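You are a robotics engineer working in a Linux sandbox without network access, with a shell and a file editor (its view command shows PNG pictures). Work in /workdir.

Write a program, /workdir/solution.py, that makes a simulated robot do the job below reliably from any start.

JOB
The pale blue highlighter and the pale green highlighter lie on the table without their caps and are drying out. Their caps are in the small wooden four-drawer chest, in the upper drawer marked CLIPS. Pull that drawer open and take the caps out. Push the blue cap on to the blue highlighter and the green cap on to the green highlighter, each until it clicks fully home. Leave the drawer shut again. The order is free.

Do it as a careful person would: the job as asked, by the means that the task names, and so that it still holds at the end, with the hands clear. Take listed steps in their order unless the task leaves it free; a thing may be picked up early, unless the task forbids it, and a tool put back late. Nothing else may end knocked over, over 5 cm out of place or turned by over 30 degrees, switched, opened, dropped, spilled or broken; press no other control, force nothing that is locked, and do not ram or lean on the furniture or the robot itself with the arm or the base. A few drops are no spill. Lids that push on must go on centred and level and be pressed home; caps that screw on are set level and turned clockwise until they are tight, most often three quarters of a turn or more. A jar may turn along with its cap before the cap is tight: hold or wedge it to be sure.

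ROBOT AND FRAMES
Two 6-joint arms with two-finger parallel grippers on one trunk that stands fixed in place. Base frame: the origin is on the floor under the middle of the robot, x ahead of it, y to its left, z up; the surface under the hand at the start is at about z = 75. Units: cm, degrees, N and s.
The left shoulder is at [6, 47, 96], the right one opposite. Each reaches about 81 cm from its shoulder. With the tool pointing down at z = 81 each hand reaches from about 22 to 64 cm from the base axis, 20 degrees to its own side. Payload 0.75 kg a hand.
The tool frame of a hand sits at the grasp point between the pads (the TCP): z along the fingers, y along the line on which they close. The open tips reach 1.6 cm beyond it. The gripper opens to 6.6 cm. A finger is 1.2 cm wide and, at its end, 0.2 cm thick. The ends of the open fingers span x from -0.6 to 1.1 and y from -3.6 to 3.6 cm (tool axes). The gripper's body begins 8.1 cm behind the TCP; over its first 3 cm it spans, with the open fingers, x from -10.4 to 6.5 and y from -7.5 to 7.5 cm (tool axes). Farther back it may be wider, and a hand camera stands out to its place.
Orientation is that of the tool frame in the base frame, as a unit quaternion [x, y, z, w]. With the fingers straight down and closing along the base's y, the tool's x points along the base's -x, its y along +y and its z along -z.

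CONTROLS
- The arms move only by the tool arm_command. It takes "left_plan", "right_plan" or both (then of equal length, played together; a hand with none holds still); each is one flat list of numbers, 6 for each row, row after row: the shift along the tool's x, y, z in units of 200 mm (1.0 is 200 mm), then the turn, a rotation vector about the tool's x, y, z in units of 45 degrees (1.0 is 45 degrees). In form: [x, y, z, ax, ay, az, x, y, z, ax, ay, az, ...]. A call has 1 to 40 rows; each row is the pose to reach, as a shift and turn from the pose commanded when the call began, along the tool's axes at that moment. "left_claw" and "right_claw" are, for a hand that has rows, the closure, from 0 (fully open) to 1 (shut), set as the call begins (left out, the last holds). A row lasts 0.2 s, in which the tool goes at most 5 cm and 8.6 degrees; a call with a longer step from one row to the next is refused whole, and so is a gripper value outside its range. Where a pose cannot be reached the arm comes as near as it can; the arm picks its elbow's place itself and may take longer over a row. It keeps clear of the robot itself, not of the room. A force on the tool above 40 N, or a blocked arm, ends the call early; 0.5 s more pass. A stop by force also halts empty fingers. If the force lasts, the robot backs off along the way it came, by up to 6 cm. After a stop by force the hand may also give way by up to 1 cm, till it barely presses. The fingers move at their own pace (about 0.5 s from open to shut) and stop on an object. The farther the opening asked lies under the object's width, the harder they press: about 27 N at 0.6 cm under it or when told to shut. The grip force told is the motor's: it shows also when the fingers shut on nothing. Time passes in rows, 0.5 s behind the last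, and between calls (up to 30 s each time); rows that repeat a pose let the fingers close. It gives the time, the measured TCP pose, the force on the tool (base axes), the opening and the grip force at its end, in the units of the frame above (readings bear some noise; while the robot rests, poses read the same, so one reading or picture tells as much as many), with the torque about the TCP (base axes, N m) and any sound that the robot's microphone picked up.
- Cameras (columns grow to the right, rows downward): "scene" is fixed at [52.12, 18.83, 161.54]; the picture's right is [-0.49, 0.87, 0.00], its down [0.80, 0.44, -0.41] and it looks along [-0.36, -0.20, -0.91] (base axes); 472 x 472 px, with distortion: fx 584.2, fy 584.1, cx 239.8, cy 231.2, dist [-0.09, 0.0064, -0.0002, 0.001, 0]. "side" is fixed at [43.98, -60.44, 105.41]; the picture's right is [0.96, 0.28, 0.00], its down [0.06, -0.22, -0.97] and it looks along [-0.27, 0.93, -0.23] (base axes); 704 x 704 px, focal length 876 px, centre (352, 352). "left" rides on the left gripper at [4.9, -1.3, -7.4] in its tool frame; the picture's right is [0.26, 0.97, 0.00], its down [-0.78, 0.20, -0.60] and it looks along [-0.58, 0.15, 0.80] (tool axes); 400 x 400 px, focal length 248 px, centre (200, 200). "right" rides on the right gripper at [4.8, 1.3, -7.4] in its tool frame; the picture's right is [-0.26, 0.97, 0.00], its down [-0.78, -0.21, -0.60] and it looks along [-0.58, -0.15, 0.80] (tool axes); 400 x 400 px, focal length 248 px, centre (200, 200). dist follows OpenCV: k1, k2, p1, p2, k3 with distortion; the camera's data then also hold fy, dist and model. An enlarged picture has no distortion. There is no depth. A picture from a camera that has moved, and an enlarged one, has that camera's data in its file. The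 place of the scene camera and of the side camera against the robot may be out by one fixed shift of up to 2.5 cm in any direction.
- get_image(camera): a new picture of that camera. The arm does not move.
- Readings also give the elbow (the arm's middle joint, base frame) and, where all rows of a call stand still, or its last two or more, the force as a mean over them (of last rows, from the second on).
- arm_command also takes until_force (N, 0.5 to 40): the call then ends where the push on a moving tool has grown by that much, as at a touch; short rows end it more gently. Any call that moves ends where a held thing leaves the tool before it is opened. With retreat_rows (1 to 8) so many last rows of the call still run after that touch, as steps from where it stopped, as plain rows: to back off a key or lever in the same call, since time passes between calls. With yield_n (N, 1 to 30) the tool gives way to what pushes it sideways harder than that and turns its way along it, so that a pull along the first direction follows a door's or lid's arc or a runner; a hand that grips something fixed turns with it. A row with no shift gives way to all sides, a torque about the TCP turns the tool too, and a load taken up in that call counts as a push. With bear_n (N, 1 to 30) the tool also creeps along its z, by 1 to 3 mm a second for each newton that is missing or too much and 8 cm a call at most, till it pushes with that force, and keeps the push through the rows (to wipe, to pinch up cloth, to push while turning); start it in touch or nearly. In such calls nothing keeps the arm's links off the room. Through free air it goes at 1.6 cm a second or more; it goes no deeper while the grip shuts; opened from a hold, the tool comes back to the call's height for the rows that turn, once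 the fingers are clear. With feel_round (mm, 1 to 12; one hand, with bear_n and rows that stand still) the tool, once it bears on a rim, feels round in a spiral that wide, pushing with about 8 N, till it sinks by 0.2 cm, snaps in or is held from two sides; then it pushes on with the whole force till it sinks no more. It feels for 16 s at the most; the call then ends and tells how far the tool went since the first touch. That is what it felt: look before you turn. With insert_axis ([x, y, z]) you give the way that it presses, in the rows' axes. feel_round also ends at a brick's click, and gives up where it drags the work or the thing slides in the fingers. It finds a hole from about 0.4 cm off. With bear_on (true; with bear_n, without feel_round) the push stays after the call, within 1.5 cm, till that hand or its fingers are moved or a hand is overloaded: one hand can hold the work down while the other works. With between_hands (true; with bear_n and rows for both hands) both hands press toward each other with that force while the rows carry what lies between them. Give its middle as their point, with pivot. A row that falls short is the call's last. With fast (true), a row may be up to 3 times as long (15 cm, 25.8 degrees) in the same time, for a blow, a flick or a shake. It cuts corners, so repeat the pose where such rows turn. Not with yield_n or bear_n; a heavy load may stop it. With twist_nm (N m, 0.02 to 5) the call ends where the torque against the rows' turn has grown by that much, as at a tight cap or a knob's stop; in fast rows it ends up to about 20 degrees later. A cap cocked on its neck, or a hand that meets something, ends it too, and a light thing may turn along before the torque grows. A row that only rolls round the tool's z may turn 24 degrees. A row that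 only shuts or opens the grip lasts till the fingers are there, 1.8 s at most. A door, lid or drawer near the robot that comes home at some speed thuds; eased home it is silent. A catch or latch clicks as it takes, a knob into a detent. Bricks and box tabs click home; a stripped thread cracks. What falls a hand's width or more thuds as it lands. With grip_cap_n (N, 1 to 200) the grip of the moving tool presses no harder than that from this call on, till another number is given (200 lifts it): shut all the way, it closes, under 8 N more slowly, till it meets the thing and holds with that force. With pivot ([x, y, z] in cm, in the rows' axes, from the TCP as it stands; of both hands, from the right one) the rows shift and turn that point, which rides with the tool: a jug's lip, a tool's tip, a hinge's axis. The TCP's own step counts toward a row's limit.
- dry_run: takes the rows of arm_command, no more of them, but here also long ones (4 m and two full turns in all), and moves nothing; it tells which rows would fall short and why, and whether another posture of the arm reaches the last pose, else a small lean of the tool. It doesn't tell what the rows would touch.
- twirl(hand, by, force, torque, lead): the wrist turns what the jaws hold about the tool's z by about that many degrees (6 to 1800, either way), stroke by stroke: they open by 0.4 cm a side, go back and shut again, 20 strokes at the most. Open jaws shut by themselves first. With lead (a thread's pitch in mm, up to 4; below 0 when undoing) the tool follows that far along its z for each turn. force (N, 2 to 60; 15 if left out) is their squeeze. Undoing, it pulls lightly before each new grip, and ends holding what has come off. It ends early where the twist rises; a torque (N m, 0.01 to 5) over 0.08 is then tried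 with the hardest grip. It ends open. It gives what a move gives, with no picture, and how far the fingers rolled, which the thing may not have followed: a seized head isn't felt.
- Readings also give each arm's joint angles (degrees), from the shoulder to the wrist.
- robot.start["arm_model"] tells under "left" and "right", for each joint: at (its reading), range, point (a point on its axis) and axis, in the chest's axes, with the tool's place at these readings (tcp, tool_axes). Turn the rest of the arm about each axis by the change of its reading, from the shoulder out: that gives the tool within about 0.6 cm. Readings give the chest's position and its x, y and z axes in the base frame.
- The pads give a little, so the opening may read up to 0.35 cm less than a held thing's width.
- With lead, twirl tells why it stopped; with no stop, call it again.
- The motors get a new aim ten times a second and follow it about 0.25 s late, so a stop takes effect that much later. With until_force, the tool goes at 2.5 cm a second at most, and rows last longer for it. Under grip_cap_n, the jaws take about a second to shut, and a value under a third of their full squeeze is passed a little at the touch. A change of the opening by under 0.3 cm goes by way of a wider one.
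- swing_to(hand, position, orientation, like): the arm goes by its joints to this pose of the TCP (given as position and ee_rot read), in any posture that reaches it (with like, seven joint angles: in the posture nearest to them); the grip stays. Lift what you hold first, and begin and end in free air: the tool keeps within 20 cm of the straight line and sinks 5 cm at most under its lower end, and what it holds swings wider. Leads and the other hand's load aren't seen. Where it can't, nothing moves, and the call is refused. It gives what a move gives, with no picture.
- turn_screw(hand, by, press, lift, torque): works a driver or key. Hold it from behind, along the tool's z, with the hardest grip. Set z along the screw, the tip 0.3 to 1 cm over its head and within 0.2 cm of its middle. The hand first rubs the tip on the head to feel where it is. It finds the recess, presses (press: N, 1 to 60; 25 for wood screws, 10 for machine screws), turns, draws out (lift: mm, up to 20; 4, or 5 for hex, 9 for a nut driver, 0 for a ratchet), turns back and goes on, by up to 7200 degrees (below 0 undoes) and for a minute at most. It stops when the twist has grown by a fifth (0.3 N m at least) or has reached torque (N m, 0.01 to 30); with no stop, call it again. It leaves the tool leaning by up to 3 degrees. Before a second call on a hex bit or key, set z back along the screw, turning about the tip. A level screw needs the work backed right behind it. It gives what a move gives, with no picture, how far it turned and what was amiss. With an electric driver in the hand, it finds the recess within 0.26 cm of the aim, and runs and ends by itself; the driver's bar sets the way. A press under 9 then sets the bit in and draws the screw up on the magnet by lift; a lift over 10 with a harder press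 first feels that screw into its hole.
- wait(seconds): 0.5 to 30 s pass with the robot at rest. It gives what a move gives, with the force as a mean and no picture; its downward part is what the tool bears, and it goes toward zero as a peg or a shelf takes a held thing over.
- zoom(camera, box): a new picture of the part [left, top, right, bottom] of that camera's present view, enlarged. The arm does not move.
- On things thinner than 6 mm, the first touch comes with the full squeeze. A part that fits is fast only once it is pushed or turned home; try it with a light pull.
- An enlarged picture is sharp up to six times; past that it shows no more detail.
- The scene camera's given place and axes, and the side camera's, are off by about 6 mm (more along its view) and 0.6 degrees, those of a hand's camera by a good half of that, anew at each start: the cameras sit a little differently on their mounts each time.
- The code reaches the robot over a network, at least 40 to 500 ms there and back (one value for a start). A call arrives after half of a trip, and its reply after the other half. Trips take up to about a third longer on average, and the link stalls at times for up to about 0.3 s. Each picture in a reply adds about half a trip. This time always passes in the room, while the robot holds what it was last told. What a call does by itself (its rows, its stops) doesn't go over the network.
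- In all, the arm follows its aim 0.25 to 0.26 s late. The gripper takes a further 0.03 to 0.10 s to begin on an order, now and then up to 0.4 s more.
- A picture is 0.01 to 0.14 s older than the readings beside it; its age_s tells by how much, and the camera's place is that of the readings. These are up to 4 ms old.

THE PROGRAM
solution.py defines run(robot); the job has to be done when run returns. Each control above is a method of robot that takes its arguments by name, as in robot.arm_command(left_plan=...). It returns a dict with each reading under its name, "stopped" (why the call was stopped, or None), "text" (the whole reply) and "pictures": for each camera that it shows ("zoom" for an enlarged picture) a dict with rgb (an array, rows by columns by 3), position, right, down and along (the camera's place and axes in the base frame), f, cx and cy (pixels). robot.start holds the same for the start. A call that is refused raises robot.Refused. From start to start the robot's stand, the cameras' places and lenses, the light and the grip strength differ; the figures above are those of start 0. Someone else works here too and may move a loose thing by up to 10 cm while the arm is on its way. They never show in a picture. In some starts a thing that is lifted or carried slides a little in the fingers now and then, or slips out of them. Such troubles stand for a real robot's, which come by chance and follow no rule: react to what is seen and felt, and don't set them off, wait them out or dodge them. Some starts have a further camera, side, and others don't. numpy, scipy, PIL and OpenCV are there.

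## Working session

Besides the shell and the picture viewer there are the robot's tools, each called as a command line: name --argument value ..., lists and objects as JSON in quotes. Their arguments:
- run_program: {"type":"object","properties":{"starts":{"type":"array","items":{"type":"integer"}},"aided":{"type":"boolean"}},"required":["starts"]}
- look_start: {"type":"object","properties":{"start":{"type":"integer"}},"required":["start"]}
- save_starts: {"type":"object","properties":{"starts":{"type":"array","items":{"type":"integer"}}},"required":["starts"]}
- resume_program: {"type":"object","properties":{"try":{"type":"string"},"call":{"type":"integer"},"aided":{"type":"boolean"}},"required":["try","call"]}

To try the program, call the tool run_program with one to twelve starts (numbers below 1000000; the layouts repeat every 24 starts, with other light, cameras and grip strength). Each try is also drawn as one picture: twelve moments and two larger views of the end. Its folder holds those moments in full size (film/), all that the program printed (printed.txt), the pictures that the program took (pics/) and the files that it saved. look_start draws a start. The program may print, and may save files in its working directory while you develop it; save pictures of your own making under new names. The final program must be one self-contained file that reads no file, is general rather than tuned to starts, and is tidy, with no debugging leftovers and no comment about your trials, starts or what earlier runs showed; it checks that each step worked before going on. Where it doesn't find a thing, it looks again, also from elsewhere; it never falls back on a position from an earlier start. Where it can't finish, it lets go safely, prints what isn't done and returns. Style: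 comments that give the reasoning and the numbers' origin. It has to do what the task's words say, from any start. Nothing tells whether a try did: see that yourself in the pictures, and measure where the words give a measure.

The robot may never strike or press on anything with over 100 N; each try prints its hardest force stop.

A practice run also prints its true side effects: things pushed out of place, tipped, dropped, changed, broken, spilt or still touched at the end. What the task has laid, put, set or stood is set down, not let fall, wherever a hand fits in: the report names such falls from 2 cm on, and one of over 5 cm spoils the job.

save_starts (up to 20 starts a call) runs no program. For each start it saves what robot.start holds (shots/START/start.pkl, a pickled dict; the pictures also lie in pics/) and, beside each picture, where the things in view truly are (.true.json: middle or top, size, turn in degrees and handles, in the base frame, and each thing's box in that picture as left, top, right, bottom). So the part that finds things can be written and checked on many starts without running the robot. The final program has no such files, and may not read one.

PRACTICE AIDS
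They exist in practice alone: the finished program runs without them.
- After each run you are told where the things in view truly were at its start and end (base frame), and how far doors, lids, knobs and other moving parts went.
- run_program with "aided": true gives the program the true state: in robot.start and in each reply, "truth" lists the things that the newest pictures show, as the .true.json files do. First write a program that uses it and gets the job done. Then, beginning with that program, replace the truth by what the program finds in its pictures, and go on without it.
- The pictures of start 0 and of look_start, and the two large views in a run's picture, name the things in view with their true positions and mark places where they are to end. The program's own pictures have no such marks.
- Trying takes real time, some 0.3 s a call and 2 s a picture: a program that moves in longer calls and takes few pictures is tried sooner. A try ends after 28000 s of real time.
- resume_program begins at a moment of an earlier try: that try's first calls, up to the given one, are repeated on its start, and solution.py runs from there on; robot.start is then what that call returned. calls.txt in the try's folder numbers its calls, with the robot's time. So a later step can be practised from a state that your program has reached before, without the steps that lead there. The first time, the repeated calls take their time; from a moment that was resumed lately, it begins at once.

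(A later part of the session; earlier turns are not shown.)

```bash
cd /workdir && cat dev/head.py dev/p6_task.py
```

```text
"""Caps two highlighters with the caps from the drawer marked CLIPS, lays them back and shuts the drawer.

The left hand finds the chest, reads its labels, pulls the drawer open and takes a cap; the right hand takes the pen
of that colour. The hands meet low over the table, lead the nib into the cap and press till it snaps.

The arms read their poses up to 2 cm and 6 degrees off, and their forces 10 N or more, while the nib has 2 mm of play.
So every place comes from the hands' own cameras, from ever nearer, by laying known shapes on the edges in their
pictures. A step that does not work out raises Trouble, and the job goes on from how things are found to be then.
"""



# ---------------------------------------------------------------- the job

COLOURS = ("blue", "green")
OPEN = TRAVEL - 0.7  # with the drawer out by less, the chest leaves no room for a finger behind the caps
END_GRIP = tips_at(Z * 2.3, turn(X * 180) @ turn(-Y * 20))  # on a cap, a centimetre short of the other hand's fingers
END_OPENING = WIDE + 1.9  # nearly a centimetre of play on each side


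class Job:
    """The left hand works the drawer and holds the caps; the right hand holds the pens."""

    # Places on the table to look at, from the chest's foot. The first view takes in all the bare table beside the
    # chest; the others show what the fingers hid, what lies beyond, and the strip before the chest.
    VIEWS = (-0.5, -23), (-8, -17), (-8, -30), (6, -26), (-3, -40), (-3, -54), (-9, -6), (-9, 6), (-9, 18)

    def __init__(self, robot):
        self.robot, self.team = robot, []
        self.team += [Arm(robot, side, self.team) for side in ("left", "right")]
        self.left, self.right = self.team
        self.chest, self.column, self.out = None, -COLUMN, 0.0
        self.views = []  # poses of the left hand, newest first, each with where the chest was read from there
        self.divide = {"left": -0.07, "right": -0.07}  # the tint between green and blue, for each hand's camera
        self.held = {}  # for each hand that holds something: its shape, and its frame in the tool frame
        self.ready = set()  # the hands whose last grip was one for the joining
        self.origins = {}  # for each hand: how what it holds lay before
        self.bridge = pose()  # turns the right arm's readings into the left's while the hands are together
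        self.twist = np.eye(3)  # how the cap is to be turned against the pen: not at all, or half round
        self.colour = None  # the one being worked on
        self.homes = {}  # for each colour: where the pen is to lie in the end, with its cap ending where its nib did
        self.strays = {}  # for each colour whose cap has been disturbed: where on the table it was last, or None
        self.pens = {}  # for each colour whose pen is on the table: how it was last seen
        self.others = []  # what else was on the table at the last look
        self.capped = set()
        self.setbacks, self.chance = 0, np.random.default_rng(1)

    # ------------------------------------------------------------ getting about

    def other(self, arm):
        return self.team[arm is self.left]

    def obstacles(self):
        return [STAND] + (furniture(self.chest, self.column, self.out) if self.chest is not None else [])

    @property
    def drawer(self):
        return self.chest @ pose((-self.out, self.column, 0))

    def on_table(self, x, y, height=0):
        return carry(self.chest, (x, y, 0)) * (1, 1, 0) + Z * (TABLE + height)

    def holding(self, arm):
        """The frame of what the hand holds, as that arm reads it."""
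        return arm.tool @ self.held[arm][1]

    def bringing(self, arm, place):
        """The hand's pose at which what it holds is at that place."""
        return place @ inverse(self.held[arm][1])

    def whim(self):
        """A little chance for the choice among near equals, so that what has failed is not just done over again."""
        return min(self.setbacks, 3) * self.chance.random()

    def check_hands(self):
        lost = [arm for arm in self.held if arm.opening < 0.7]  # the thin way, less what the pads give, is 0.85
        for arm in lost:
            if self.held.pop(arm)[0] is CAP:
                x, y, _ = carry(inverse(self.drawer), arm.tool[:3, 3])
                self.strays[self.colour] = None if x > -1 and abs(y) < 7 else arm.tool[:3, 3] * (1, 1, 0) + Z * TABLE
        if lost:
            raise Trouble(f"it slipped out of the {lost[0].side} hand")

    def travel(self, arm, goal, opening=None):
        """Goes to the goal, over the top if the straight way passes anything more closely than its ends do."""
        points = hand_points(max(arm.opening, opening or 0))
        if arm in self.held:
            points = np.vstack([points, carry(self.held[arm][1], np.vstack(self.held[arm][0]))])
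        if self.chest is not None and room([goal], points, hand_boxes(self.other(arm).tool)) < 0:
            self.park(self.other(arm))
        obstacles = self.obstacles() + [table(TABLE)] + hand_boxes(self.other(arm).tool)
        needed = min(3.0, room([arm.tool, goal], points, obstacles) - 0.3)
        ways = []
        for height in min(arm.tool[2, 3], goal[2, 3]) + np.array([0, 4, 8, 12, 16, 20]):
            raised = [moved(end, Z * (height - end[2, 3])) if end[2, 3] < height else end for end in (arm.tool, goal)]
            stops = [arm.tool, *raised, goal]
            legs = arm.legs(stops[1:])
            if legs:
                free = room(sum(legs, []), points, obstacles)
                # Turning far, the hand's body swings wide; so the way across must then be well clear.
                far = np.linalg.norm(difference(goal, arm.tool)[3:]) > 40
                swing = room(legs[1], points, self.obstacles()) if far else np.inf
                ways.append((min(free - needed, swing - 3), free, stops))
                if ways[-1][0] > 0:
                    break
        _, free, stops = max(ways, key=lambda way: way[0], default=(0, -np.inf, None))
        dbg("   travel", arm.side, round(needed, 1), [round(way[1], 1) for way in ways])
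        if free < min(needed, 0):
            arm.move(arm.tool @ pose(-Z * 5))  # there may be one from farther back
            raise Trouble(f"there is no free way for the {arm.side} arm")
        for stop in [stop for before, stop in zip(stops, stops[1:]) if stop is not before]:
            stopped = arm.move(stop, 2.5, opening, True)["stopped"]
            self.check_hands()
            if stopped:
                raise Trouble(f"the {arm.side} arm was stopped on its way")
            opening = None

    def park(self, arm):
        """Takes the arm off the part of the table where the pens lie, if it is there."""
        sides = carry(inverse(self.chest) @ arm.tool, np.vstack([BODY, WRIST]))[:, 1]
        if sides.min() < -18 if arm is self.left else sides.max() > -37:
            x, y, z = (-8, -3, 24) if arm is self.left else (-4, -50, 18)
            self.travel(arm, pose(self.on_table(x, y, z), hand_axes(-90, 0)))

    def calibrate(self, arm, places):
        """Learns the camera's place on the hand. The dark fingers need something lighter behind them for that."""
        views = []
        for place in places:
            self.travel(arm, place, 3.0)
            arm.grip(3.0)
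            views.append((arm.look(), arm.opening))
            arm.grip(arm.FULL)
            views.append((arm.look(), arm.opening))
            if arm.learn_mount(views):
                return
        raise Trouble(f"the {arm.side} camera does not show its fingers clearly")

    # ------------------------------------------------------------ the drawer

    def see_chest(self, play=0.02):
        """Updates the chest's place from a new picture, and tells whether it was near where it was expected."""
        picture, tool = self.left.look(), self.left.tool
        # The arm's error changes with its posture, so the best guess is the newest one from about this pose.
        _, chest = min(self.views, default=(None, self.chest),
                       key=lambda view: np.linalg.norm(difference(view[0], tool) / (1, 1, 1, 5, 5, 5)) // 3)
        fit = best_of(chest_fits(picture, chest, self.column, self.out, play), 0.9)
        dbg("chest", difference(fit.frames[-1], pose()), round(fit.out, 2), round(fit.overall, 2))
        if fit.overall > 0.7:
            self.chest, self.out = fit.frames[-1], fit.out
            self.views.insert(0, (tool, self.chest))
        return fit.overall > 0.7

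    def lose_chest(self):
        self.left.move(self.left.tool @ pose(-Z * 4))
        self.views = []
        raise Trouble("the chest is not where it was")

    def spot(self, place):
        """Looks for the chest from that place, and tells whether it shows."""
        self.travel(self.left, place, self.left.FULL)
        chest = spot_chest(self.left.look())
        if chest is not None:
            self.chest, self.views = chest, []
        return chest is not None

    def look_from_above(self, play, lean, distance=22):
        """Brings the left camera over the open drawer, and tells whether the chest shows from there."""
        axes = turn(Z * heading(self.chest[:3, 0])) @ turn(-Y * lean) @ hand_axes(-90, 0)
        self.travel(self.left, vantage(self.left, carry(self.drawer, (6, 0, 11)), distance, axes), self.left.FULL)
        return self.see_chest(play)

    def find_chest(self):
        # An open drawer spoils the pattern of the front; but then the chest is known, and cannot have gone far.
        if self.out > 1 and any(self.look_from_above(2.0, *view) for view in ((10, 26), (25, 28), (0, 30))):
            return
        # These views cover the table ahead of the left arm; the second look is from where all the front shows.
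        for x, y, yaw in ((24, 16, 0), (24, 2, -10), (24, 32, 15), (34, 16, 0), (26, 6, -35)):
            if (self.spot(pose((x, y, 105), hand_axes(yaw, 28)))
                    and self.spot(pose(self.on_table(-12.6, -1, 27), hand_axes(heading(self.chest[:3, 0]), 32)))
                    and self.see_chest(2.0 if self.out > 1 else 0.02)):
                if self.out > 1:  # its label was read before it was opened
                    return
                labels = [self.chest @ pose((0, column, LABEL_Z)) for column in (-COLUMN, COLUMN)]
                likeness = [word_likeness(self.left.look(carry(at, LABEL * 1.4)), at, "CLIPS") for at in labels]
                dbg("CLIPS", np.array(likeness))
                if max(likeness) > max(min(likeness) + 0.1, 0.55):
                    self.column = (-COLUMN, COLUMN)[np.argmax(likeness)]
                    return
            self.views = []
        raise Trouble("no chest with an upper drawer marked CLIPS was found")

    def slide_drawer(self, goal):
        """Takes the knob, slides the drawer till it is out by so much, and lets go."""
        left = self.left

        def at_knob(back):  # leaning, so that the fingers, which widen toward the hand, stay off the drawer's front
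            return self.drawer @ tips_at((-1.25, 0, KNOB_Z - 0.6), hand_axes(0, 30)) @ pose(-Z * back)

        self.put_back(left)
        if not self.views:
            self.find_chest()
        if self.right.tool[1, 3] > self.on_table(0, -20)[1]:
            self.park(self.right)
        self.travel(left, at_knob(9), 4.5)
        for back, play in ((5, 0.5), (2, 0.1), (0, 0.02)):
            if not self.see_chest(play):
                self.lose_chest()
            left.move(at_knob(back), 1.0)
        if self.see_chest() and np.linalg.norm((at_knob(0) - left.tool)[:3, 3]) > 0.2:
            left.move(at_knob(0))
        left.grip(0)
        if not 0.8 < left.opening < 1.8:  # the knob's head is 1.5 across, and the pads give
            left.grip(4.5)
            left.move(at_knob(9))
            raise Trouble("the fingers missed the knob")
        way, begin = -unit(self.chest[:3, 0] * (1, 1, 0)), left.tool
        near, beyond = (goal, goal) if goal else (1.0, -0.4)  # it is eased home; the soft arm gives way by 0.4 cm
        if goal or self.out > near:
            left.move(moved(begin, way * (near - self.out)), 0.6)  # 3 cm a second leaves the caps standing
        left.push(way * (beyond - self.out - (left.tool - begin)[:3, 3] @ way), 0.2 if goal else 0.08)
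        self.out = float(np.clip(self.out + (left.tool - begin)[:3, 3] @ way, 0, TRAVEL))
        dbg("slid", difference(left.tool, begin), left.opening)
        if not goal:
            left.push(way * 0.3)  # or the opening fingers would scrape along the front
        left.grip(4.5)
        left.move(left.tool @ pose(-Z * 7))
        if not self.see_chest(play=1.0) or abs(self.out - goal) > (1.0 if goal else 0.3):
            raise Trouble("the drawer has not gone all the way")

    def open_drawer(self):
        if not self.views:
            self.find_chest()
        if self.out < OPEN:
            self.slide_drawer(TRAVEL)

    # ------------------------------------------------------------ finding pens and caps

    def sort(self, arm, things):
        """Names things of one kind by their colours. Two side by side set the divide, whatever the camera's cast."""
        things = [thing for thing in things if np.isfinite(thing.tint)]
        things = sorted(things, key=lambda thing: -thing.seen * thing.share ** 4)[:2]
        tints = [thing.tint for thing in things if thing.share > 0.7]
        if len(tints) == 2 and np.ptp(tints) > 0.08:
            self.divide[arm.side] = np.mean(tints)
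        return {COLOURS[int(thing.tint < self.divide[arm.side])]: thing for thing in reversed(things)}

    def look_in_drawer(self, lean):
        left = self.left
        for _ in range(2):  # a hand may have pushed it in a little
            self.open_drawer()
            if not self.look_from_above(0.6, lean):
                self.lose_chest()
            if self.out > OPEN:
                break
        caps = in_drawer(left.look(carry(self.drawer, TRAY)), self.drawer)
        for cap in caps: show(cap.fit, "cap"); dbg("cap", carry(inverse(self.drawer), cap.middle), cap.frame[:3, 2], round(cap.share, 2), round(cap.tint, 2))
        return left, caps

    def looker(self, place):
        return self.left if carry(inverse(self.chest), place)[1] > -14 else self.right

    def overlook(self, arm, place):
        """A pose from which the camera looks down on the place as steeply as the arm's reach allows; or None."""
        poses = (vantage(arm, place, 33, hand_axes(-90, lean)) for lean in (-25, -10, 5))
        return next(filter(arm.reaches, poses), None)

    def survey(self, arm, place):
        """Finds what lies on the table round that place."""
        overlook, self.others = self.overlook(arm, place), []
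        if overlook is None:
            return
        self.park(self.other(arm))
        self.travel(arm, overlook, None if arm in self.held else arm.FULL)
        load = [carry(self.holding(arm), solid) for solid in self.held[arm][0]] if arm in self.held else []
< truncated lines 275-651 >
...inging(right, frame))) < 3:
                self.park(left)
            self.travel(right, self.bringing(right, frame))
            self.travel(left, moved(self.holding(right) @ pose(Z * 7, self.twist), Z * 4) @ inverse(cap), opening)
            if max(self.see_held(arm) for arm in self.team if arm in self.held) < 6:
                break
        self.greet()

    def fingers_of(self, arm, bridge):
        return [carry(bridge @ arm.tool, solid) for part in fingers(arm.opening) for solid in part]

    def greet(self):
        """Finds what the right hand holds in the left camera, and so the bridge: what turns the right arm's readings
        into the left's. It is seen nearly end on, so the fingers round it help to tell how far off it is."""
        left, right = self.team
        shape, frame = self.held[right][0], self.holding(right)
        picture = left.look(carry(frame, box((-4, 4), (-4, 4), (-6, NOSE + 2))))
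        if left in self.held:
            picture = picture.without([carry(self.holding(left), CAP[0])])
        hand = inverse(self.held[right][1])
        ends, roots = ([carry(hand, solid) for solid in part] for part in fingers(right.opening))
        sight = CloseSight(picture, shape + ends)
        shifts, axes = grid((4, 4, 3), (0.2, 0.2, 1.5)), toward(picture, frame[:3, 3])

        def fits():
            for shift in rivals(shifts, sight.scores(frame, shifts @ axes.T, 0.2), 3):
                place = moved(frame, axes @ shift)
                view = toward(picture, place[:3, 3])
                place = moved(place, view[:, 2] * ((frame - place)[:3, 3] @ view[:, 2]))
                # Each arm's readings may be turned by 6 degrees from the truth.
                for rough in sight.sweep(leant(place, (12, 12, 8), 4), view, (0.45, 0.45, 4), (0.11, 0.11, 1))[:4]:
                    guess = sight.sweep(leant(rough, (2, 2, 2), 2), view, (0.16, 0.16, 1), (0.08, 0.08, 0.5))[0]
                    near = CloseSight(picture.without([carry(guess, root) for root in roots]), shape + ends)
                    yield fit_near(near, guess, [0.5, 0.5, 0.5, 3, 3, 3])

        fit = best_of(fits(), 0.72)
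        show(fit, "greet"); dbg("greet", difference(fit.frames[0], frame), fit.share, fit.seen)
        if fit.share[0] < 0.5:
            raise Trouble("the left camera does not find what the right hand holds")
        self.bridge = fit.frames[0] @ inverse(frame)

    def take_cap(self, gap):
        """The left hand takes a cap, as if it stood, that the right hand holds or that hangs on its pen at that gap."""
        cap = Thing(CAP, self.bridge @ self.holding(self.right) @ pose(Z * gap, self.twist))
        grip, way = moved(END_GRIP, Z * 0.15 * self.whim()), cap.frame[:3, 2]
        cap = self.home_in(self.left, cap, self.fingers_of(self.right, self.bridge), grip, END_OPENING, way, 1.5)
        self.take_hold(self.left, cap, END_OPENING, way)
        self.ready.add(self.left)
        return way

    def hand_over(self):
        """Passes a cap that lay on its side from the right hand to the left."""
        left, right = self.team
        self.meet()
        axis = self.take_cap(0)
        self.origins[left] = pose(self.origins[right][:3, 3])
        del self.held[right]
        right.grip(3.0)
        left.move(moved(left.tool, axis * 6), 1.0)
        self.check_hands()

    # ------------------------------------------------------------ putting the cap on

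    def see_joint(self, slack, again=True):
        """Fits pen and cap in both cameras at once; returns the cap's frame in the pen's."""
        left, right = self.team
        left.rest()
        self.check_hands()
        pen, cap, bridge = self.holding(right), self.holding(left), self.bridge
        sights = []
        for arm, pen_here, cap_here, across in ((right, pen, inverse(bridge) @ cap, inverse(bridge)),
                                                (left, bridge @ pen, cap, bridge)):
            picture = arm.look(np.vstack([carry(pen_here, box((-1.5, 1.5), (-1.5, 1.5), (-4,))),
                                          carry(cap_here, box((-1, 1), (-1, 1), (CAP_LENGTH + 0.5,)))]))
            picture = picture.without(self.fingers_of(self.other(arm), across))
            sights += [CloseSight(picture.without([carry(cap_here, CAP[0])]), PEN),
                       CloseSight(picture.without([carry(pen_here, solid) for solid in PEN[2:]]), CAP)]
        nib = pen @ pose(Z * NOSE)

        def sweep(rough, lean, reach, step):
            """Bridges near the rough one, best first, turned about the nib and shifted."""
            shifts = grid([reach] * 3, [step] * 3)
            tried = [rough @ guess @ inverse(nib) for guess in leant(nib, [lean] * 3, lean or 1)]
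            scores = np.array([sights[1].scores(inverse(one) @ cap, -shifts @ one[:3, :3], step)
                               + sights[2].scores(one @ pen, shifts, step) for one in tried])
            return [pose(shifts[scores[k].argmax()]) @ tried[k] for k in np.argsort(-scores.max(1))]

        def fitted(start):
            def place(x):
                new_pen, new_cap = nudged(pen, x[:6]), nudged(cap, x[6:12])
                new_bridge = start @ nudged(pen, x[12:]) @ inverse(pen)
                return [new_pen, inverse(new_bridge) @ new_cap, new_bridge @ new_pen, new_cap]

            # Each sits nearly fast in its fingers; what is uncertain is how the hands stand to each other.
            spread = [0.1, 0.05, 0.1, 1, 1, 1] * 2 + [0.3] * 3 + [min(4 * slack ** 1.5, 3)] * 3
            return Fit(sights, place, spread, (7, 5, 4, 3, 3))

        def fits():
            yield fitted(sweep(bridge, 0, slack, max(slack / 14, 0.04))[0])
            for rough in sweep(bridge, 6, slack, 0.17)[:6]:  # seen end on, the pen has told little of how it leans
                yield fitted(sweep(rough, 2.5, 0.25, 0.08)[0])

        fit = best_of(fits(), 0.8)
        if fit.share[[0, 3]].min() < 0.62 and again:  # one of them has slid in its fingers
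            show(fit, "joint"); dbg("TROUBLE slid?", fit.share)
            for arm in self.team:
                self.see_held(arm)
            return self.see_joint(max(slack, 1.0), False)
        if fit.share.min() < 0.4:
            show(fit, "joint"); dbg("TROUBLE lost", fit.share)
            raise Trouble("the cameras have lost sight of pen or cap")
        pen, _, pen_from_left, cap = fit.frames
        self.bridge = pen_from_left @ inverse(pen)
        self.held = {right: (PEN, inverse(right.tool) @ pen), left: (CAP, inverse(left.tool) @ cap)}
        joint = inverse(pen_from_left) @ cap
        show(fit, "joint"); dbg("joint", difference(joint, pose(axes=self.twist)), fit.share, fit.seen, "s", difference(self.bridge @ pen, bridge @ pen), true_joint())
        return joint

    def cap_at(self, gap, shift=(0, 0, 0)):
        """The left hand's pose for the cap to be in line with the pen, that far from its shoulder."""
        pen = self.bridge @ self.holding(self.right)
        return self.bringing(self.left, moved(pen @ pose(Z * gap, self.twist), shift))

    def insert(self):
        """Brings the nib into the cap's mouth. The hole leaves it 0.3 cm of play the thin way and 0.2 the wide way."""
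        # The right camera sees the cap only from near by; while the bridge is rough, it is safer under the nib.
        axis = (self.bridge @ self.holding(self.right))[:3, 2]
        self.left.move(self.cap_at(3.9, 1.3 * unit(axis * axis[2] - Z)), 1.0)
        self.see_joint(1.7)
        gap, slack = 3.3, 0.7
        for _ in range(16):
            for step in (NOSE + 0.1, NOSE - 0.2, gap) if gap < NOSE else (gap,):
                self.left.move(self.cap_at(step), 0.4)
                self.check_hands()
            x, y, z = self.see_joint(slack)[:3, 3]
            if z < NOSE - 0.4 and abs(x) < 0.4 and abs(y) < 0.4:
                return
            slack = 0.5
            if gap < NOSE:  # the nib has met the rim
                gap = NOSE + 0.7
            else:
                gap = NOSE - 0.7 if z < NOSE + 0.7 and abs(x) < 0.17 and abs(y) < 0.13 else NOSE + 0.4
        raise Trouble("the nib does not go into the cap")

    def press_home(self):
        """Both arms lean toward each other, so that the joint stays where it is, harder and harder till it snaps."""
        left, right = self.team
        left.heard = ""
        for gap in (0.7, 0.1):
            left.move(self.cap_at(gap), 0.3)
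            self.see_joint(0.5)
        cap, pen, aims = self.holding(left), self.holding(right), (left.aim, right.aim)
        strains = left.strain(-cap[:3, 2], cap[:3, 3]), right.strain(pen[:3, 2], pen[:3, 3])

        def bear(start, end):
            plans = [[moved(aim, *np.split(strain * force, 2)) for force in np.linspace(start, end, 7)[1:]]
                     for aim, strain in zip(aims, strains)]
            stopped = left.play(plans[0], None, plans[1])["stopped"]
            left.rest()
            self.check_hands()
            if stopped:
                raise Trouble("the push was stopped")

        force = 0
        while not self.clicked():
            if force == 30:  # the robot itself stops at 40 N, and its reading of force is 10 N out
                bear(force, 0)
                raise Trouble("the cap does not click home")
            force += 6
            bear(force - 6, force)
        dbg("force", force)
        bear(force, force + 3)
        self.see_joint(0.3)
        bear(force + 3, force / 2)  # the cap comes off at a light pull, so some push stays till the fingers are open

    def clicked(self):
        heard = self.left.heard
        return max(heard.rfind("snap"), heard.rfind("click")) > heard.rfind("pop")

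    def join(self):
        left, right = self.team
        self.meet()
        axis, cap, pen = (self.bridge @ self.holding(right))[:3, 2], self.held[left][1], self.held[right][1]
        try:
            self.insert()
            self.press_home()
        except Trouble:
            engaged = carry(inverse(self.bridge @ right.tool @ pen), carry(left.tool @ cap, Z * 0))[2] < NOSE
            left.move(moved(left.tool, axis * 7), 1.0, None if left in self.held else END_OPENING)
            if engaged and right in self.held and left not in self.held:
                self.take_cap(0.8)
                left.move(moved(left.tool, axis * 7), 1.0)
            raise
        del self.held[left]
        left.grip(3.0)
        left.move(left.tool @ pose(-Z * 7))
        if not self.clicked():
            raise Trouble("the cap has come off again")
        self.held[right] = CAPPED, self.held[right][1]
        self.capped.add(self.colour)

    # ------------------------------------------------------------ the whole job

    def prepare(self):
        """Calibrates each camera high over the table on its own side, from other places too if need be."""
        for arm, z, views in ((self.right, 101, ((38, -20, 12), (42, -28, 30), (34, -12, 45))),
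                              (self.left, 105, ((24, 16, 28), (30, 24, 40), (26, 6, 15)))):
            self.calibrate(arm, [pose((x, y, z), hand_axes(0, lean)) for x, y, lean in views])

    def lay_back(self):
        """Lays the capped pen where it was found, and makes sure that it lies there with its cap on."""
        right, home = self.right, self.homes[self.colour]
        for _ in range(2):
            laid = right in self.held
            if laid:
                origin = self.origins[right]  # it is to rest on the same facet as there
                place = pose(home[:3, 3], turn(yaw_between(origin, home)) @ origin[:3, :3])
                if self.out > 1 and room([self.bringing(right, place)], hand_points(WIDE), self.obstacles()) < 2:
                    self.slide_drawer(0)
                self.put_down(right, place)
            try:
                pen, others = self.find(CAPPED)
            except Trouble:
                self.capped.remove(self.colour)
                self.strays[self.colour] = home[:3, 3]
                raise
            if pen.frame[:3, 2] @ home[:3, 2] < 0:  # capped, it looks the same both ways; a fall does not swing it far
                pen = Thing(CAPPED, pen.frame @ end_for_end(CAPPED), pen.tint)
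            dbg("laid", pen.middle - carry(home, middle_of(CAPPED)), angle(pen.frame[:3, 2], home[:3, 2]))
            if laid or np.linalg.norm((pen.frame - home)[:2, 3]) < 2 and angle(pen.frame[:3, 2], home[:3, 2]) < 15:
                return
            grip = self.choose_grip(right, pen, others, False, home)
            if not grip:
                return
            self.pick(right, pen, others, *grip)

    def do_pen(self):
        left, right = self.team
        self.check_hands()
        while self.colour not in self.capped:
            for arm in set(self.held) - self.ready:
                self.put_back(arm)
            if right in self.held and self.held[right][0] is CAP:
                self.hand_over()
            elif right not in self.held and (left in self.held or self.colour not in self.strays):
                self.fetch(PEN)  # first, as a rule: it can wait low over the table, where a fall does no harm
            elif left not in self.held:
                self.fetch(CAP)
            else:
                self.join()
        self.lay_back()

    def free_hands(self):
        for arm in self.team:
            self.put_back(arm)

    def shut_drawer(self):
        if self.out > 0.3 or not self.views:
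            self.slide_drawer(0)

    def persist(self, tries, step):
        """Whether the step worked out within so many tries. Each try begins from how things are then."""
        for self.setbacks in range(tries):
            try:
                if self.setbacks:
                    for arm in self.team:
                        arm.relax()
                step()
                return True
            except (Trouble, ValueError) as trouble:  # the second from a fit that has nothing in view to work on
                dbg("TROUBLE", trouble, [t["centre"] + [t["yaw"], t["tilt"]] for t in truth("highlighter") + truth("highlighter cap")])
                print(f"Setback: {trouble}.")
        return False

    def do(self):
        """Does the job, and returns what is left undone."""
        if self.persist(3, self.prepare) and self.persist(4, self.open_drawer):
            for self.colour in COLOURS:
                if not self.persist(10, self.do_pen) and not self.persist(3, self.free_hands):
                    break
        undone = [f"the {colour} highlighter is not capped" for colour in COLOURS if colour not in self.capped]
        if self.held:
            undone.append("no place was found to set down what is held")
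        if self.out > 0.3 and not self.persist(4, self.shut_drawer):
            undone.append("the drawer is not shut")
        return undone


def run(robot):
    undone = Job(robot).do()
    print("Not done: " + "; ".join(undone) + "." if undone else "Both caps are on and the drawer is shut.")
```

```bash
cd /workdir && sed -n 262,470p dev/p6_task.py
```

```text
        self.park(self.other(arm))
        self.travel(arm, overlook, None if arm in self.held else arm.FULL)
        load = [carry(self.holding(arm), solid) for solid in self.held[arm][0]] if arm in self.held else []
        self.others = on_table(arm.look().without(load))
        for pen in self.others: show(pen.fit, "pen"); dbg("table", arm.side, len(pen.shape), pen.shape is CAP, pen.middle, pen.frame[:3, 2], round(pen.share, 2), pen.seen, round(pen.tint, 2))
        pens = [thing for thing in self.others if thing.shape is not CAP and thing.share > 0.9]
        self.pens.update(self.sort(arm, pens))

    def look_at_table(self, place):
        arm = self.looker(place)
        self.put_back(arm)
        if arm is self.left and self.out > 1:
            self.slide_drawer(0)  # it hides that part of the table
        self.survey(arm, place)
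        return arm, self.others

    def examine(self, arm, cap):
        """The cap turned as an enlarged picture shows it, or None. Only its facets tell how it is turned and which
        end is which; its place is better known from what it rests on."""
        sight = CloseSight(arm.look(cap.middle + cube(2.3)), CAP)
        if upright(cap.frame):
            flips, spins, yaws = (0,), range(0, 180, 20), (-7, 0, 7)
        else:
            flips, spins, yaws = (0, 180), FACETS, range(-40, 41, 5)
        view, tried = toward(sight.picture, cap.middle), []
        for flip, spin in product(flips, spins):
            axes = cap.frame[:3, :3] @ turn(X * flip) @ turn(Z * spin)
            guesses = [pose(cap.middle, turn(Z * yaw) @ axes) @ pose(-middle_of(CAP)) for yaw in yaws]
            guess = sight.sweep(guesses, view, (0.35, 0.35, 1.5), (0.07, 0.07, 0.75))[0]
            tried.append(Seen(sight, guess, [1, 1, 1, 1.5, 1.5, 5], 0.15))
        # A fit that has moved far has taken a shadow for part of the cap. In doubt, it lies as is easiest to take.
        best = max(tried, key=lambda found: (found.share - 0.03 * np.linalg.norm(found.middle - cap.middle)
                                             + 0.02 * found.frame[1, 2]))
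        show(best.fit, "examine"); dbg("examine", best.middle - cap.middle, best.frame[:3, 2], round(heading((inverse(self.chest) @ best.frame)[:3, 0])), np.array([thing.share for thing in tried]))
        if best.share > (0.55 if cap.high else 0.7):  # the drawer's shade takes some edges away
            return Thing(CAP, moved(best.frame, cap.middle - best.middle), cap.tint)
        return None

    def find(self, shape):
        """The thing of that shape in the present colour, and what else lies near it."""
        places = [self.on_table(x, y) for x, y in self.VIEWS]
        last = self.strays.get(self.colour) if shape is CAP else None
        if shape is CAPPED:
            last = carry(self.homes[self.colour], Z * -3)
        if last is not None:  # the left hand has the poorer view, and must shut the drawer first
            places.sort(key=lambda place: np.linalg.norm(place - last) + 8 * (self.looker(place) is self.left))
        looks = [partial(self.look_at_table, place) for place in places]
        if shape is CAP:
            for lean in (24, 10):
                looks.insert(0 if last is None else 4, partial(self.look_in_drawer, lean))
        for look in looks:
            arm, things = look()
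            # Many a small patch on the table nearly fits a cap; in the drawer there is nothing else.
            enough = 0.85 if shape is CAP else 0.8
            fitting = [thing for thing in things if thing.shape is shape and (thing.high or thing.share > enough)]
            found = self.sort(arm, fitting).get(self.colour)
            others, self.others = ([thing for thing in group if thing is not found] for group in (things, self.others))
            if found and shape is CAP:
                if not found.high:
                    self.strays[self.colour] = found.middle
                found = self.examine(arm, found)
            if found:
                return found, others
        raise Trouble(f"the {self.colour} {'cap' if shape is CAP else 'highlighter'} was not found")

    # ------------------------------------------------------------ taking up and setting down

    def choose_grip(self, arm, thing, others, for_joining, bound_for=None):
        """The hand's pose in the thing's frame, and the opening, that leave the most room on the way down; or None."""
        obstacles = self.obstacles() + [other.bounds for other in others]
        obstacles.append(table(thing.corners[:, 2].min() - 0.65))  # the soft arm may brush what the thing rests on
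        chest, options = furniture(self.chest, self.column, self.out), []
        for tool, width, worth in grips(thing, for_joining, arm.side):
            for opening in width + np.array([1.9, 1.4, 0.9]):
                free = room([moved(tool, way_up(tool) * up) for up in (0, 1.5, 3, 6)], hand_points(opening), obstacles)
                if free > (0.05 if upright(thing.frame) else 0.25):  # what lies can be drawn to a better place
                    score = worth + min(free, 0.5) + 0.12 * (opening - width) + 0.05 * self.whim()
                    options.append((score, tool, width, opening))
                if free > 0.5:
                    break
        for _, tool, width, opening in sorted(options, key=lambda option: -option[0]):
            closing = np.vstack([hand_points(gap) for gap in np.arange(width, opening, 0.4)])  # no wall may be caught
            there = tool
            if bound_for is not None:
                there = moved(tool, (bound_for - thing.frame)[:3, 3], yaw_between(thing.frame, bound_for))
            # The chest's place comes from the left arm, and the two arms' readings differ by up to 3 cm.
            clear = arm is self.left or room([tool], spread_over([BODY]), chest) > 3
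            if (clear and room([tool], closing, obstacles) > 0 and arm.reaches(tool, 0.2) and arm.reaches(there, 0.2)
                    and arm.reaches(moved(tool, way_up(tool) * 9))):
                dbg("grip", arm.side, tool[:3, 0], tool[:3, 2], opening, round(room([tool], hand_points(opening), obstacles), 2))
                return inverse(thing.frame) @ tool, opening
        return None

    def taking(self, thing, others):
        """The hand and the grip with which the thing can be taken for the joining; or None."""
        for arm in [self.left] * (thing.shape is CAP) + [self.right] * (not upright(thing.frame)):
            grip = self.choose_grip(arm, thing, others, True)
            if grip:
                return arm, grip
        return None

    def fetch(self, shape):
        """Takes up a pen or a cap in the grip that the joining needs."""
        for _ in range(6):
            thing, others = self.find(shape)
            taking = self.taking(thing, others)
            if taking:
                break
            self.rearrange(thing, others)
        else:
            raise Trouble("it cannot be taken in the right grip")
        arm, grip = taking
        self.pick(arm, thing, others, *grip)
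        if shape is PEN:
            self.homes.setdefault(self.colour, self.origins[arm] @ pose(Z * (NOSE - CAP_LENGTH)))
        self.see_held(arm, not upright(thing.frame))
        if (self.held[arm][1][0, 2] > 0) != (arm is self.right):
            raise Trouble("it was taken up the wrong way round")
        self.ready.add(arm)

    def apart(self, pens, thing):
        """Of entries for the pens by colour, those that are not for the thing itself."""
        return [entry for colour, entry in pens.items() if colour != self.colour or thing.shape is CAP]

    def neighbours(self, thing):
        """What lies on the table besides that thing: what the last look showed, and pens that it may have missed."""
        return self.others + self.apart(self.pens, thing)

    def is_free(self, place):
        """Whether a thing put there is clear of the others, which were seen from afar and may be misread by 3 cm."""
        return room([place.frame], spread_over(place.shape), [other.bounds for other in self.neighbours(place)]) > 3

    def free_places(self, arm, thing, grip):
        """Free places on the table to which the arm can bring the thing, turning it about the vertical only."""
        obstacles = self.obstacles() + [Thing(CAPPED, home).bounds for home in self.apart(self.homes, thing)]
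        height = thing.middle[2] - thing.corners[:, 2].min()
        # The table is bare to the right of the chest and before it, where its edge is 16 cm away.
        spots = box((-11, -8.5, -5, -2.5, 0, 3, 6, 9), range(-42, 22, 3), range(0, 360, 30))
        spots = spots[(spots[:, 0] < -6) | (spots[:, 1] < -14)]
        turned = [0 if upright(thing.frame) else angle(turn(Z * yaw) @ thing.frame[:3, 2], Y) for yaw in spots[:, 2]]
        far = np.linalg.norm(spots[:, :2] - carry(inverse(self.chest), thing.middle)[:2], axis=1)
        for x, y, yaw in spots[np.argsort(0.3 * far + 0.03 * np.array(turned) + 0.2 * np.abs(spots[:, 0]))]:
            frame = pose(self.on_table(x, y, height), turn(Z * yaw)) @ pose(-thing.middle) @ thing.frame
            place, tool = Thing(thing.shape, frame), frame @ grip
            if (self.is_free(place) and room([frame], spread_over(thing.shape), obstacles) > 2.5
                    and room([tool], hand_points(4), obstacles) > 1 and arm.reaches(tool, 0.2)):
                yield place

    def rearrange(self, thing, others):
        """Moves a thing that has come to lie awkwardly to where it can be taken for the joining, with whichever hand
        can do so. If there is no such place within reach, it goes to any other, which may allow a better grip."""
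        moves = []
        for helper in (self.right, self.left) if not thing.high else (self.left, self.right):
            grip = self.choose_grip(helper, thing, others, False)
            if grip:
                moves += [(helper, grip, place) for place in islice(self.free_places(helper, thing, grip[0]), 150)]
        move = next((move for move in moves if self.taking(move[2], self.neighbours(thing))), None)
        if not move and self.out > 1 and not thing.high:
            self.slide_drawer(0)  # it may be the drawer that is in the way
        elif not moves:
            self.draw_out(thing, others)
        else:
            helper, grip, place = move or moves[self.chance.integers(len(moves))]
            dbg("station", helper.side, carry(inverse(self.chest), place.middle), place.frame[:3, 2], bool(move), len(moves))
            self.pick(helper, thing, others, *grip)
            self.put_down(helper, place.frame @ grip[0] @ self.held[helper][1])

    def track(self, arm, thing, slack, hidden):
        """The thing found anew within slack of where it was."""
        picture = arm.look(thing.corners[:, None] + cube(slack + 0.5)).without(hidden)
        sight = CloseSight(picture, CAP) if thing.shape is CAP else Sight(picture, thing.shape, brightness, 0.02)
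        guess = sight.sweep(swung(thing, (-4, 0, 4)), toward(picture, thing.middle), [slack] * 3, (0.08, 0.08, 0.3))[0]
        thing = Seen(sight, guess, [1, 1, 1, 2, 2, 4] if thing.shape is CAP else [1, 1, 1, 3, 3, 0.1], 0.3)
        show(thing.fit, "track"); dbg("track", thing.middle, round(thing.share, 2), thing.seen, round(thing.tint, 2))
        if thing.share < (0.55 if thing.shape is CAP else 0.8):
            raise Trouble("it is no longer where it was seen")
        return thing

    def misreading(self, arm, thing):
        """How far a thing on the table lies from where the arm read it from farther off: 6 degrees make 4 cm there."""
        sight = Sight(arm.look(), thing.shape, brightness, 0.02)
        shifts, axes, tried = grid((6, 6, 0), (0.25, 0.25, 1)), toward(sight.picture, thing.middle), []
        for shift in rivals(shifts, sight.scores(thing.frame, shifts @ axes.T, 0.5), 8):
            near = Thing(thing.shape, moved(thing.frame, axes @ shift))
            view = toward(sight.picture, near.middle)
            guess = sight.sweep(swung(near, range(-9, 10, 3)), view, (1.2, 1.2, 2), (0.12, 0.12, 0.5))[0]
            tried.append(Seen(sight, guess, [1, 1, 1, 5, 3, 3], 0.4))
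        dbg("realign", [(found.middle - thing.middle, round(found.share, 2), found.seen, round(found.tint - thing.tint, 2)) for found in tried])
        # It must be the same colour; the two tints are 0.25 apart.
        tried = [found for found in tried if found.share > 0.75 and abs(found.tint - thing.tint) < 0.15]
        if not tried:
            raise Trouble("it no longer lies as it was seen")
        return max(tried, key=lambda found: found.seen * (found.share - 0.6)).middle - thing.middle

    def home_in(self, arm, thing, hidden, grip, opening, way, slack):
        """Brings the hand from that way to its grip on the thing, and returns the thing as last seen. Only its place
        follows what is seen: turned, it would lose the room that was planned for it; the pads square the thing."""
        first, point, axes = thing, carry(grip, TIP), (thing.frame @ grip)[:3, :3]

        def look(thing, slack):
            return self.track(arm, thing, slack, [solid + thing.middle - first.middle for solid in hidden])

        try:
            before = thing = look(thing, slack)
            # With its axes 6 degrees off, the hand strays by 1 mm for each cm. A share of what it strayed on one stage
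            # is allowed for on the next. It lines up at 2.5 cm, where the tips are about to pass a standing cap's top.
            for distance, tries, share in ((5, 1, 0), (2.5, 3, 0.5), (0, 3, 0.8)):
                stray, before = share * (thing.middle - before.middle), thing
                for _ in range(tries):
```

```bash
cd /workdir && sed -n 470,650p dev/p6_task.py; cat dev/d.sh dev/s.sh
```

```text
                for _ in range(tries):
                    tips = carry(thing.frame, point) + way * distance + stray
                    stopped = arm.move(tips_at(tips, axes), 1.0, opening)["stopped"]
                    self.check_hands()
                    if stopped or (carry(arm.tool, TIP) - tips) @ way > 0.8:
                        raise Trouble("something is in the fingers' way")
                    thing, stray = look(thing, 1.2 if distance > 3 else 0.6), 0
                    miss = carry(thing.frame, point) - carry(arm.tool, TIP)
                    dbg("   miss", miss, distance, miss + way * distance)
                    if np.linalg.norm(np.cross(miss, way) if distance else miss) < 0.22:
                        break
        except Trouble:
            arm.move(moved(arm.tool, way * 8))
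            raise
        return thing

    def take_hold(self, arm, thing, opening, way):
        arm.grip(0)
        dbg("shut", arm.opening)
        if not 0.9 < arm.opening < (WIDE if opening < CAP_LENGTH else CAP_LENGTH) + 0.02:
            arm.grip(opening)
            arm.move(moved(arm.tool, way * 8))
            raise Trouble("the fingers missed it")
        self.held[arm] = thing.shape, squared(inverse(arm.tool) @ thing.frame)

    def come_down(self, arm, thing, others, grip, opening):
        """Brings the empty hand to its grip on a thing that lies or stands, and returns the thing as last seen."""
        self.put_back(arm)
        self.ready.discard(arm)
        if not thing.high or arm is self.right:
            self.park(self.other(arm))
        way = way_up(thing.frame @ grip)
        self.travel(arm, moved(thing.frame @ grip, way * 9), max(opening, 4.5))
        if not thing.high:
            shift = self.misreading(arm, thing)
            thing, *others = (Thing(each.shape, moved(each.frame, shift)) for each in [thing] + others)
        hidden = [carry(other.frame, other.shape[0]) for other in others]
        return self.home_in(arm, thing, hidden, grip, opening, way, 2 if thing.high else 1.2)

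    def pick(self, arm, thing, others, grip, opening):
        way = way_up(thing.frame @ grip)
        self.take_hold(arm, self.come_down(arm, thing, others, grip, opening), opening, way)
        self.origins[arm] = self.holding(arm)
        if thing.shape is not CAP:
            self.pens.pop(self.colour, None)
        arm.move(moved(arm.tool, way * 7 if thing.high else Z * 3), 1.0)
        self.check_hands()

    def draw_out(self, thing, others):
        """Draws a thing out of a corner under the tips of the shut fingers, which need no room beside it."""
        arm, obstacles = self.looker(thing.middle), self.obstacles() + [other.bounds for other in others]
        shift = max((turn(Z * yaw) @ X * 3 for yaw in range(0, 360, 15)),
                    key=lambda shift: room([pose(thing.middle + Z * 4)], [shift], obstacles) + 0.1 * self.whim())
        axis = thing.frame[:3, 2] * (1, 1, 0)
        along = axis * (axis @ unit(shift))
        top = thing.middle + Z * (CAP_LENGTH if upright(thing.frame) else THIN) / 2
        options = []
        # Lengthwise it slides, and is taken by the nearer end; crosswise it rolls on ahead, so the tips start behind.
        for (tool, _, worth), behind in product(grips(thing, False, arm.side), (0, 0.25, 0.5)):
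            tool = tips_at(top + along - behind * (unit(shift) - along), tool[:3, :3])
            free = room([tool, moved(tool, shift), moved(tool, way_up(tool) * 3)], hand_points(0), obstacles)
            if free > 0:
                options.append((min(free, 0.4) + 0.2 * worth + 0.4 * behind, tool))
        for _, tool in sorted(options, key=lambda option: -option[0]):
            way = way_up(tool)
            if arm.reaches(tool, 0.2) and arm.reaches(moved(tool, way * 11)):
                dbg("draw", shift, carry(tool, TIP) - top, tool[:3, 2], tool[:3, 0])
                above = moved(tool, way * 2.5)  # lower down, the shut fingers hide the thing
                self.come_down(arm, thing, others, inverse(thing.frame) @ above, 0)
                arm.move(moved(arm.tool, -way * 2.5), 0.5)
                arm.play([arm.aim] * 5 + line(arm.aim, moved(arm.aim, shift), 0.2, 1), bear_n=2)
                dbg("drawn", carry(arm.tool, TIP) - top)
                arm.push(way * 6)
                arm.relax()
                return
        raise Trouble("there is no room for the fingers")

    def put_down(self, arm, place):
        """Lowers what the hand holds at the place, given as the thing's own frame, till it rests, and lets go."""
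        self.park(self.other(arm))
        self.travel(arm, moved(self.bringing(arm, place), Z * 3.5))
        self.see_held(arm)
        arm.move(moved(self.bringing(arm, place), Z * 2), 0.8)
        top = arm.tool[2, 3]
        for depth in np.arange(0.6, 5, 0.6):  # the arm gives 1 cm to 5 N, so the touch shows as a lag, and is light
            before = arm.tool[2, 3]
            arm.push(-Z * 0.6, 0.3)
            self.check_hands()
            if depth > 1.5 and top - arm.tool[2, 3] < depth - 0.5 and before - arm.tool[2, 3] < 0.35:
                break
        dbg("put", depth, difference(self.holding(arm), place))
        arm.push(Z * 0.5)
        shape, _ = self.held.pop(arm)
        if shape is CAP:
            self.strays[self.colour] = place[:3, 3]
        else:
            self.pens[self.colour] = Thing(shape, place)
        arm.grip(arm.opening + 1.5)
        arm.move(moved(arm.tool, Z * 9))

    def put_back(self, arm):
        """Frees the hand: a pen goes where it lay, unless a cap has fallen there; a cap goes to a free place."""
        if arm in self.held:
            shape, frame = self.held[arm]
            place = Thing(shape, self.origins[arm])
            if shape is PEN and self.colour in self.strays:
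                self.survey(arm, place.middle - Y * 12)  # so that the place shows beyond the nib
            if shape is CAP or not self.is_free(place):
                place = next(self.free_places(arm, place, inverse(frame)), place)
            self.put_down(arm, place.frame)

    def see_held(self, arm, fresh=False):
        """Finds how the thing sits in the fingers now, and tells by how many degrees it has pivoted between them."""
        shape, frame = self.held[arm]
        picture = arm.look(carry(self.holding(arm), box((-2, 2), (-1.5, 1.5), (-4, CAP_LENGTH + 1))))
        self.check_hands()
        sight, starts = CloseSight(picture, shape), [frame]
        if fresh:  # on which facet it lay, and which end of a cap is which, show better from here than from afar
            starts += [squared(frame @ pose(axes=turn(Z * roll))) for roll in (45, 90, 135)]
            starts += [start @ end_for_end(CAP) for start in starts if shape is CAP]
        guesses = [(0, frame, self.holding(arm))]  # each with how much better than the first it must fit
        for start in starts:
            pivoted = [arm.tool @ pose(TIP, turn(Y * pitch)) @ pose(-TIP) @ start for pitch in range(-42, 43, 3)]
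            guess = sight.sweep(pivoted, arm.tool[:3, :3], (1.3, 0.08, 1.3), (0.08, 0.08, 0.08))[0]
            guesses.append((0.03 if start is frame else 0.06, start, guess))
        fits = [(doubt, start, fit_near(sight, guess, [0.3, 0.1, 0.3, 2, 5, 2])) for doubt, start, guess in guesses]
        _, start, fit = max(fits, key=lambda entry: entry[2].overall - entry[0])
        show(fit, "held"); dbg("held", arm.side, difference(inverse(arm.tool) @ fit.frames[0], frame), np.array([entry[2].overall for entry in fits]), fit.seen)
        if fit.overall > 0.6:
            self.held[arm] = shape, inverse(arm.tool) @ fit.frames[0]
            self.origins[arm] = self.origins[arm] @ inverse(frame) @ start
        return angle(self.held[arm][1][:3, 2], frame[:3, 2])

    # ------------------------------------------------------------ bringing the hands together

    def plan_meeting(self, cap):
        """The frame for what the right hand holds, and the turn about it of a cap that sits so in the left hand.

        Both cameras are to look down on the joint, so that it shows lit and against the bare table; and it is to be
        as low, and as far from the table's edge, as room and reach allow.
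        """
        pen = self.held[self.right][1]
        obstacles, points = self.obstacles() + [table(TABLE)], hand_points(WIDE)
        spins = [180 - heading(carry(inverse(frame), arm.mount[:3, 3] * (1, 0, 1)))
                 for arm, frame in ((self.right, pen), (self.left, cap))]
        half_turns = round((spins[1] - spins[0]) / 180)  # the cap fits both ways round
        spin, twist = (sum(spins) - 180 * half_turns) / 2, turn(Z * 180 * half_turns)
        options = []
        for x, y, height in product((-1, -4, -7, -10), (-22, -25, -28, -31), (11, 13, 15, 17, 20, 23)):
            place = self.on_table(x, y, height)
            for yaw, rise in product((-20, -10, 0, 10), (5, 15, 25, 35)):
                frame = pose(place, turn(Z * (90 + yaw)) @ turn(Y * (90 - rise)) @ turn(Z * spin))
                tools = [frame @ inverse(pen)] + [frame @ pose(Z * gap, twist) @ inverse(cap) for gap in (2, 6)]
                views = [place - carry(tool, arm.mount[:3, 3]) for arm, tool in zip((self.right, self.left), tools)]
                behind = [place + view * height / max(-view[2], 1) for view in views]
                apart = min(4, room([pose()], behind, [other.bounds for other in self.others]))
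                cost = height - apart + 0.6 * abs(x + 2) + 0.05 * (abs(yaw) + abs(rise - 20)) + 2 * self.whim()
                options.append((cost, frame, tools))
        for _, frame, (right, near, far) in sorted(options, key=lambda option: option[0]):
            if (room([right, near, far], points, obstacles) > 2.5 and room([near, far], points, hand_boxes(right)) > 0
                    and self.right.reaches(right, 0.5) and self.left.reaches(near, 1) and self.left.reaches(far, 0.5)):
                dbg("meet", carry(inverse(self.chest), frame[:3, 3]), frame[:3, 2])
                return frame, twist
        raise Trouble("the hands cannot be brought together")

    def meet(self):
        """Brings the left hand to 7 cm before what the right hand holds: with its cap, or open to take one."""
        left, right = self.team
        for _ in range(3):  # what slides on the way spoils the plan
            cap, opening = (self.held[left][1], None) if left in self.held else (inverse(END_GRIP), END_OPENING)
            frame, self.twist = self.plan_meeting(cap)
            if room([left.tool], hand_points(left.opening), hand_boxes(self.bringing(right, frame))) < 3:
                self.park(left)
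            self.travel(right, self.bringing(right, frame))
            self.travel(left, moved(self.holding(right) @ pose(Z * 7, self.twist), Z * 4) @ inverse(cap), opening)
            if max(self.see_held(arm) for arm in self.team if arm in self.held) < 6:
                break
        self.greet()

    def fingers_of(self, arm, bridge):
        return [carry(bridge @ arm.tool, solid) for part in fingers(arm.opening) for solid in part]
#!/bin/bash
# usage: d.sh run [first line] [last line] [width]
sed -n "${2:-1},${3:-9999}p" /workdir/runs/$1/dbg.txt | sed 's/np.float64//g; s/np.float32//g; s/np.int64//g; s/  */ /g; s/\(TROUBLE[^[]*\)\[\[.*/\1/' | cut -c1-${4:-170}
#!/bin/bash
# short account of each start of a run
for d in /workdir/runs/$1_*; do echo "== $(basename $d) $(tail -1 $d/calls.txt)"; grep -h "TROUBLE\|STOP\|SOUND\|Error\|laid" $d/dbg.txt | sed 's/  */ /g' | cut -c1-${2:-230}; done
```

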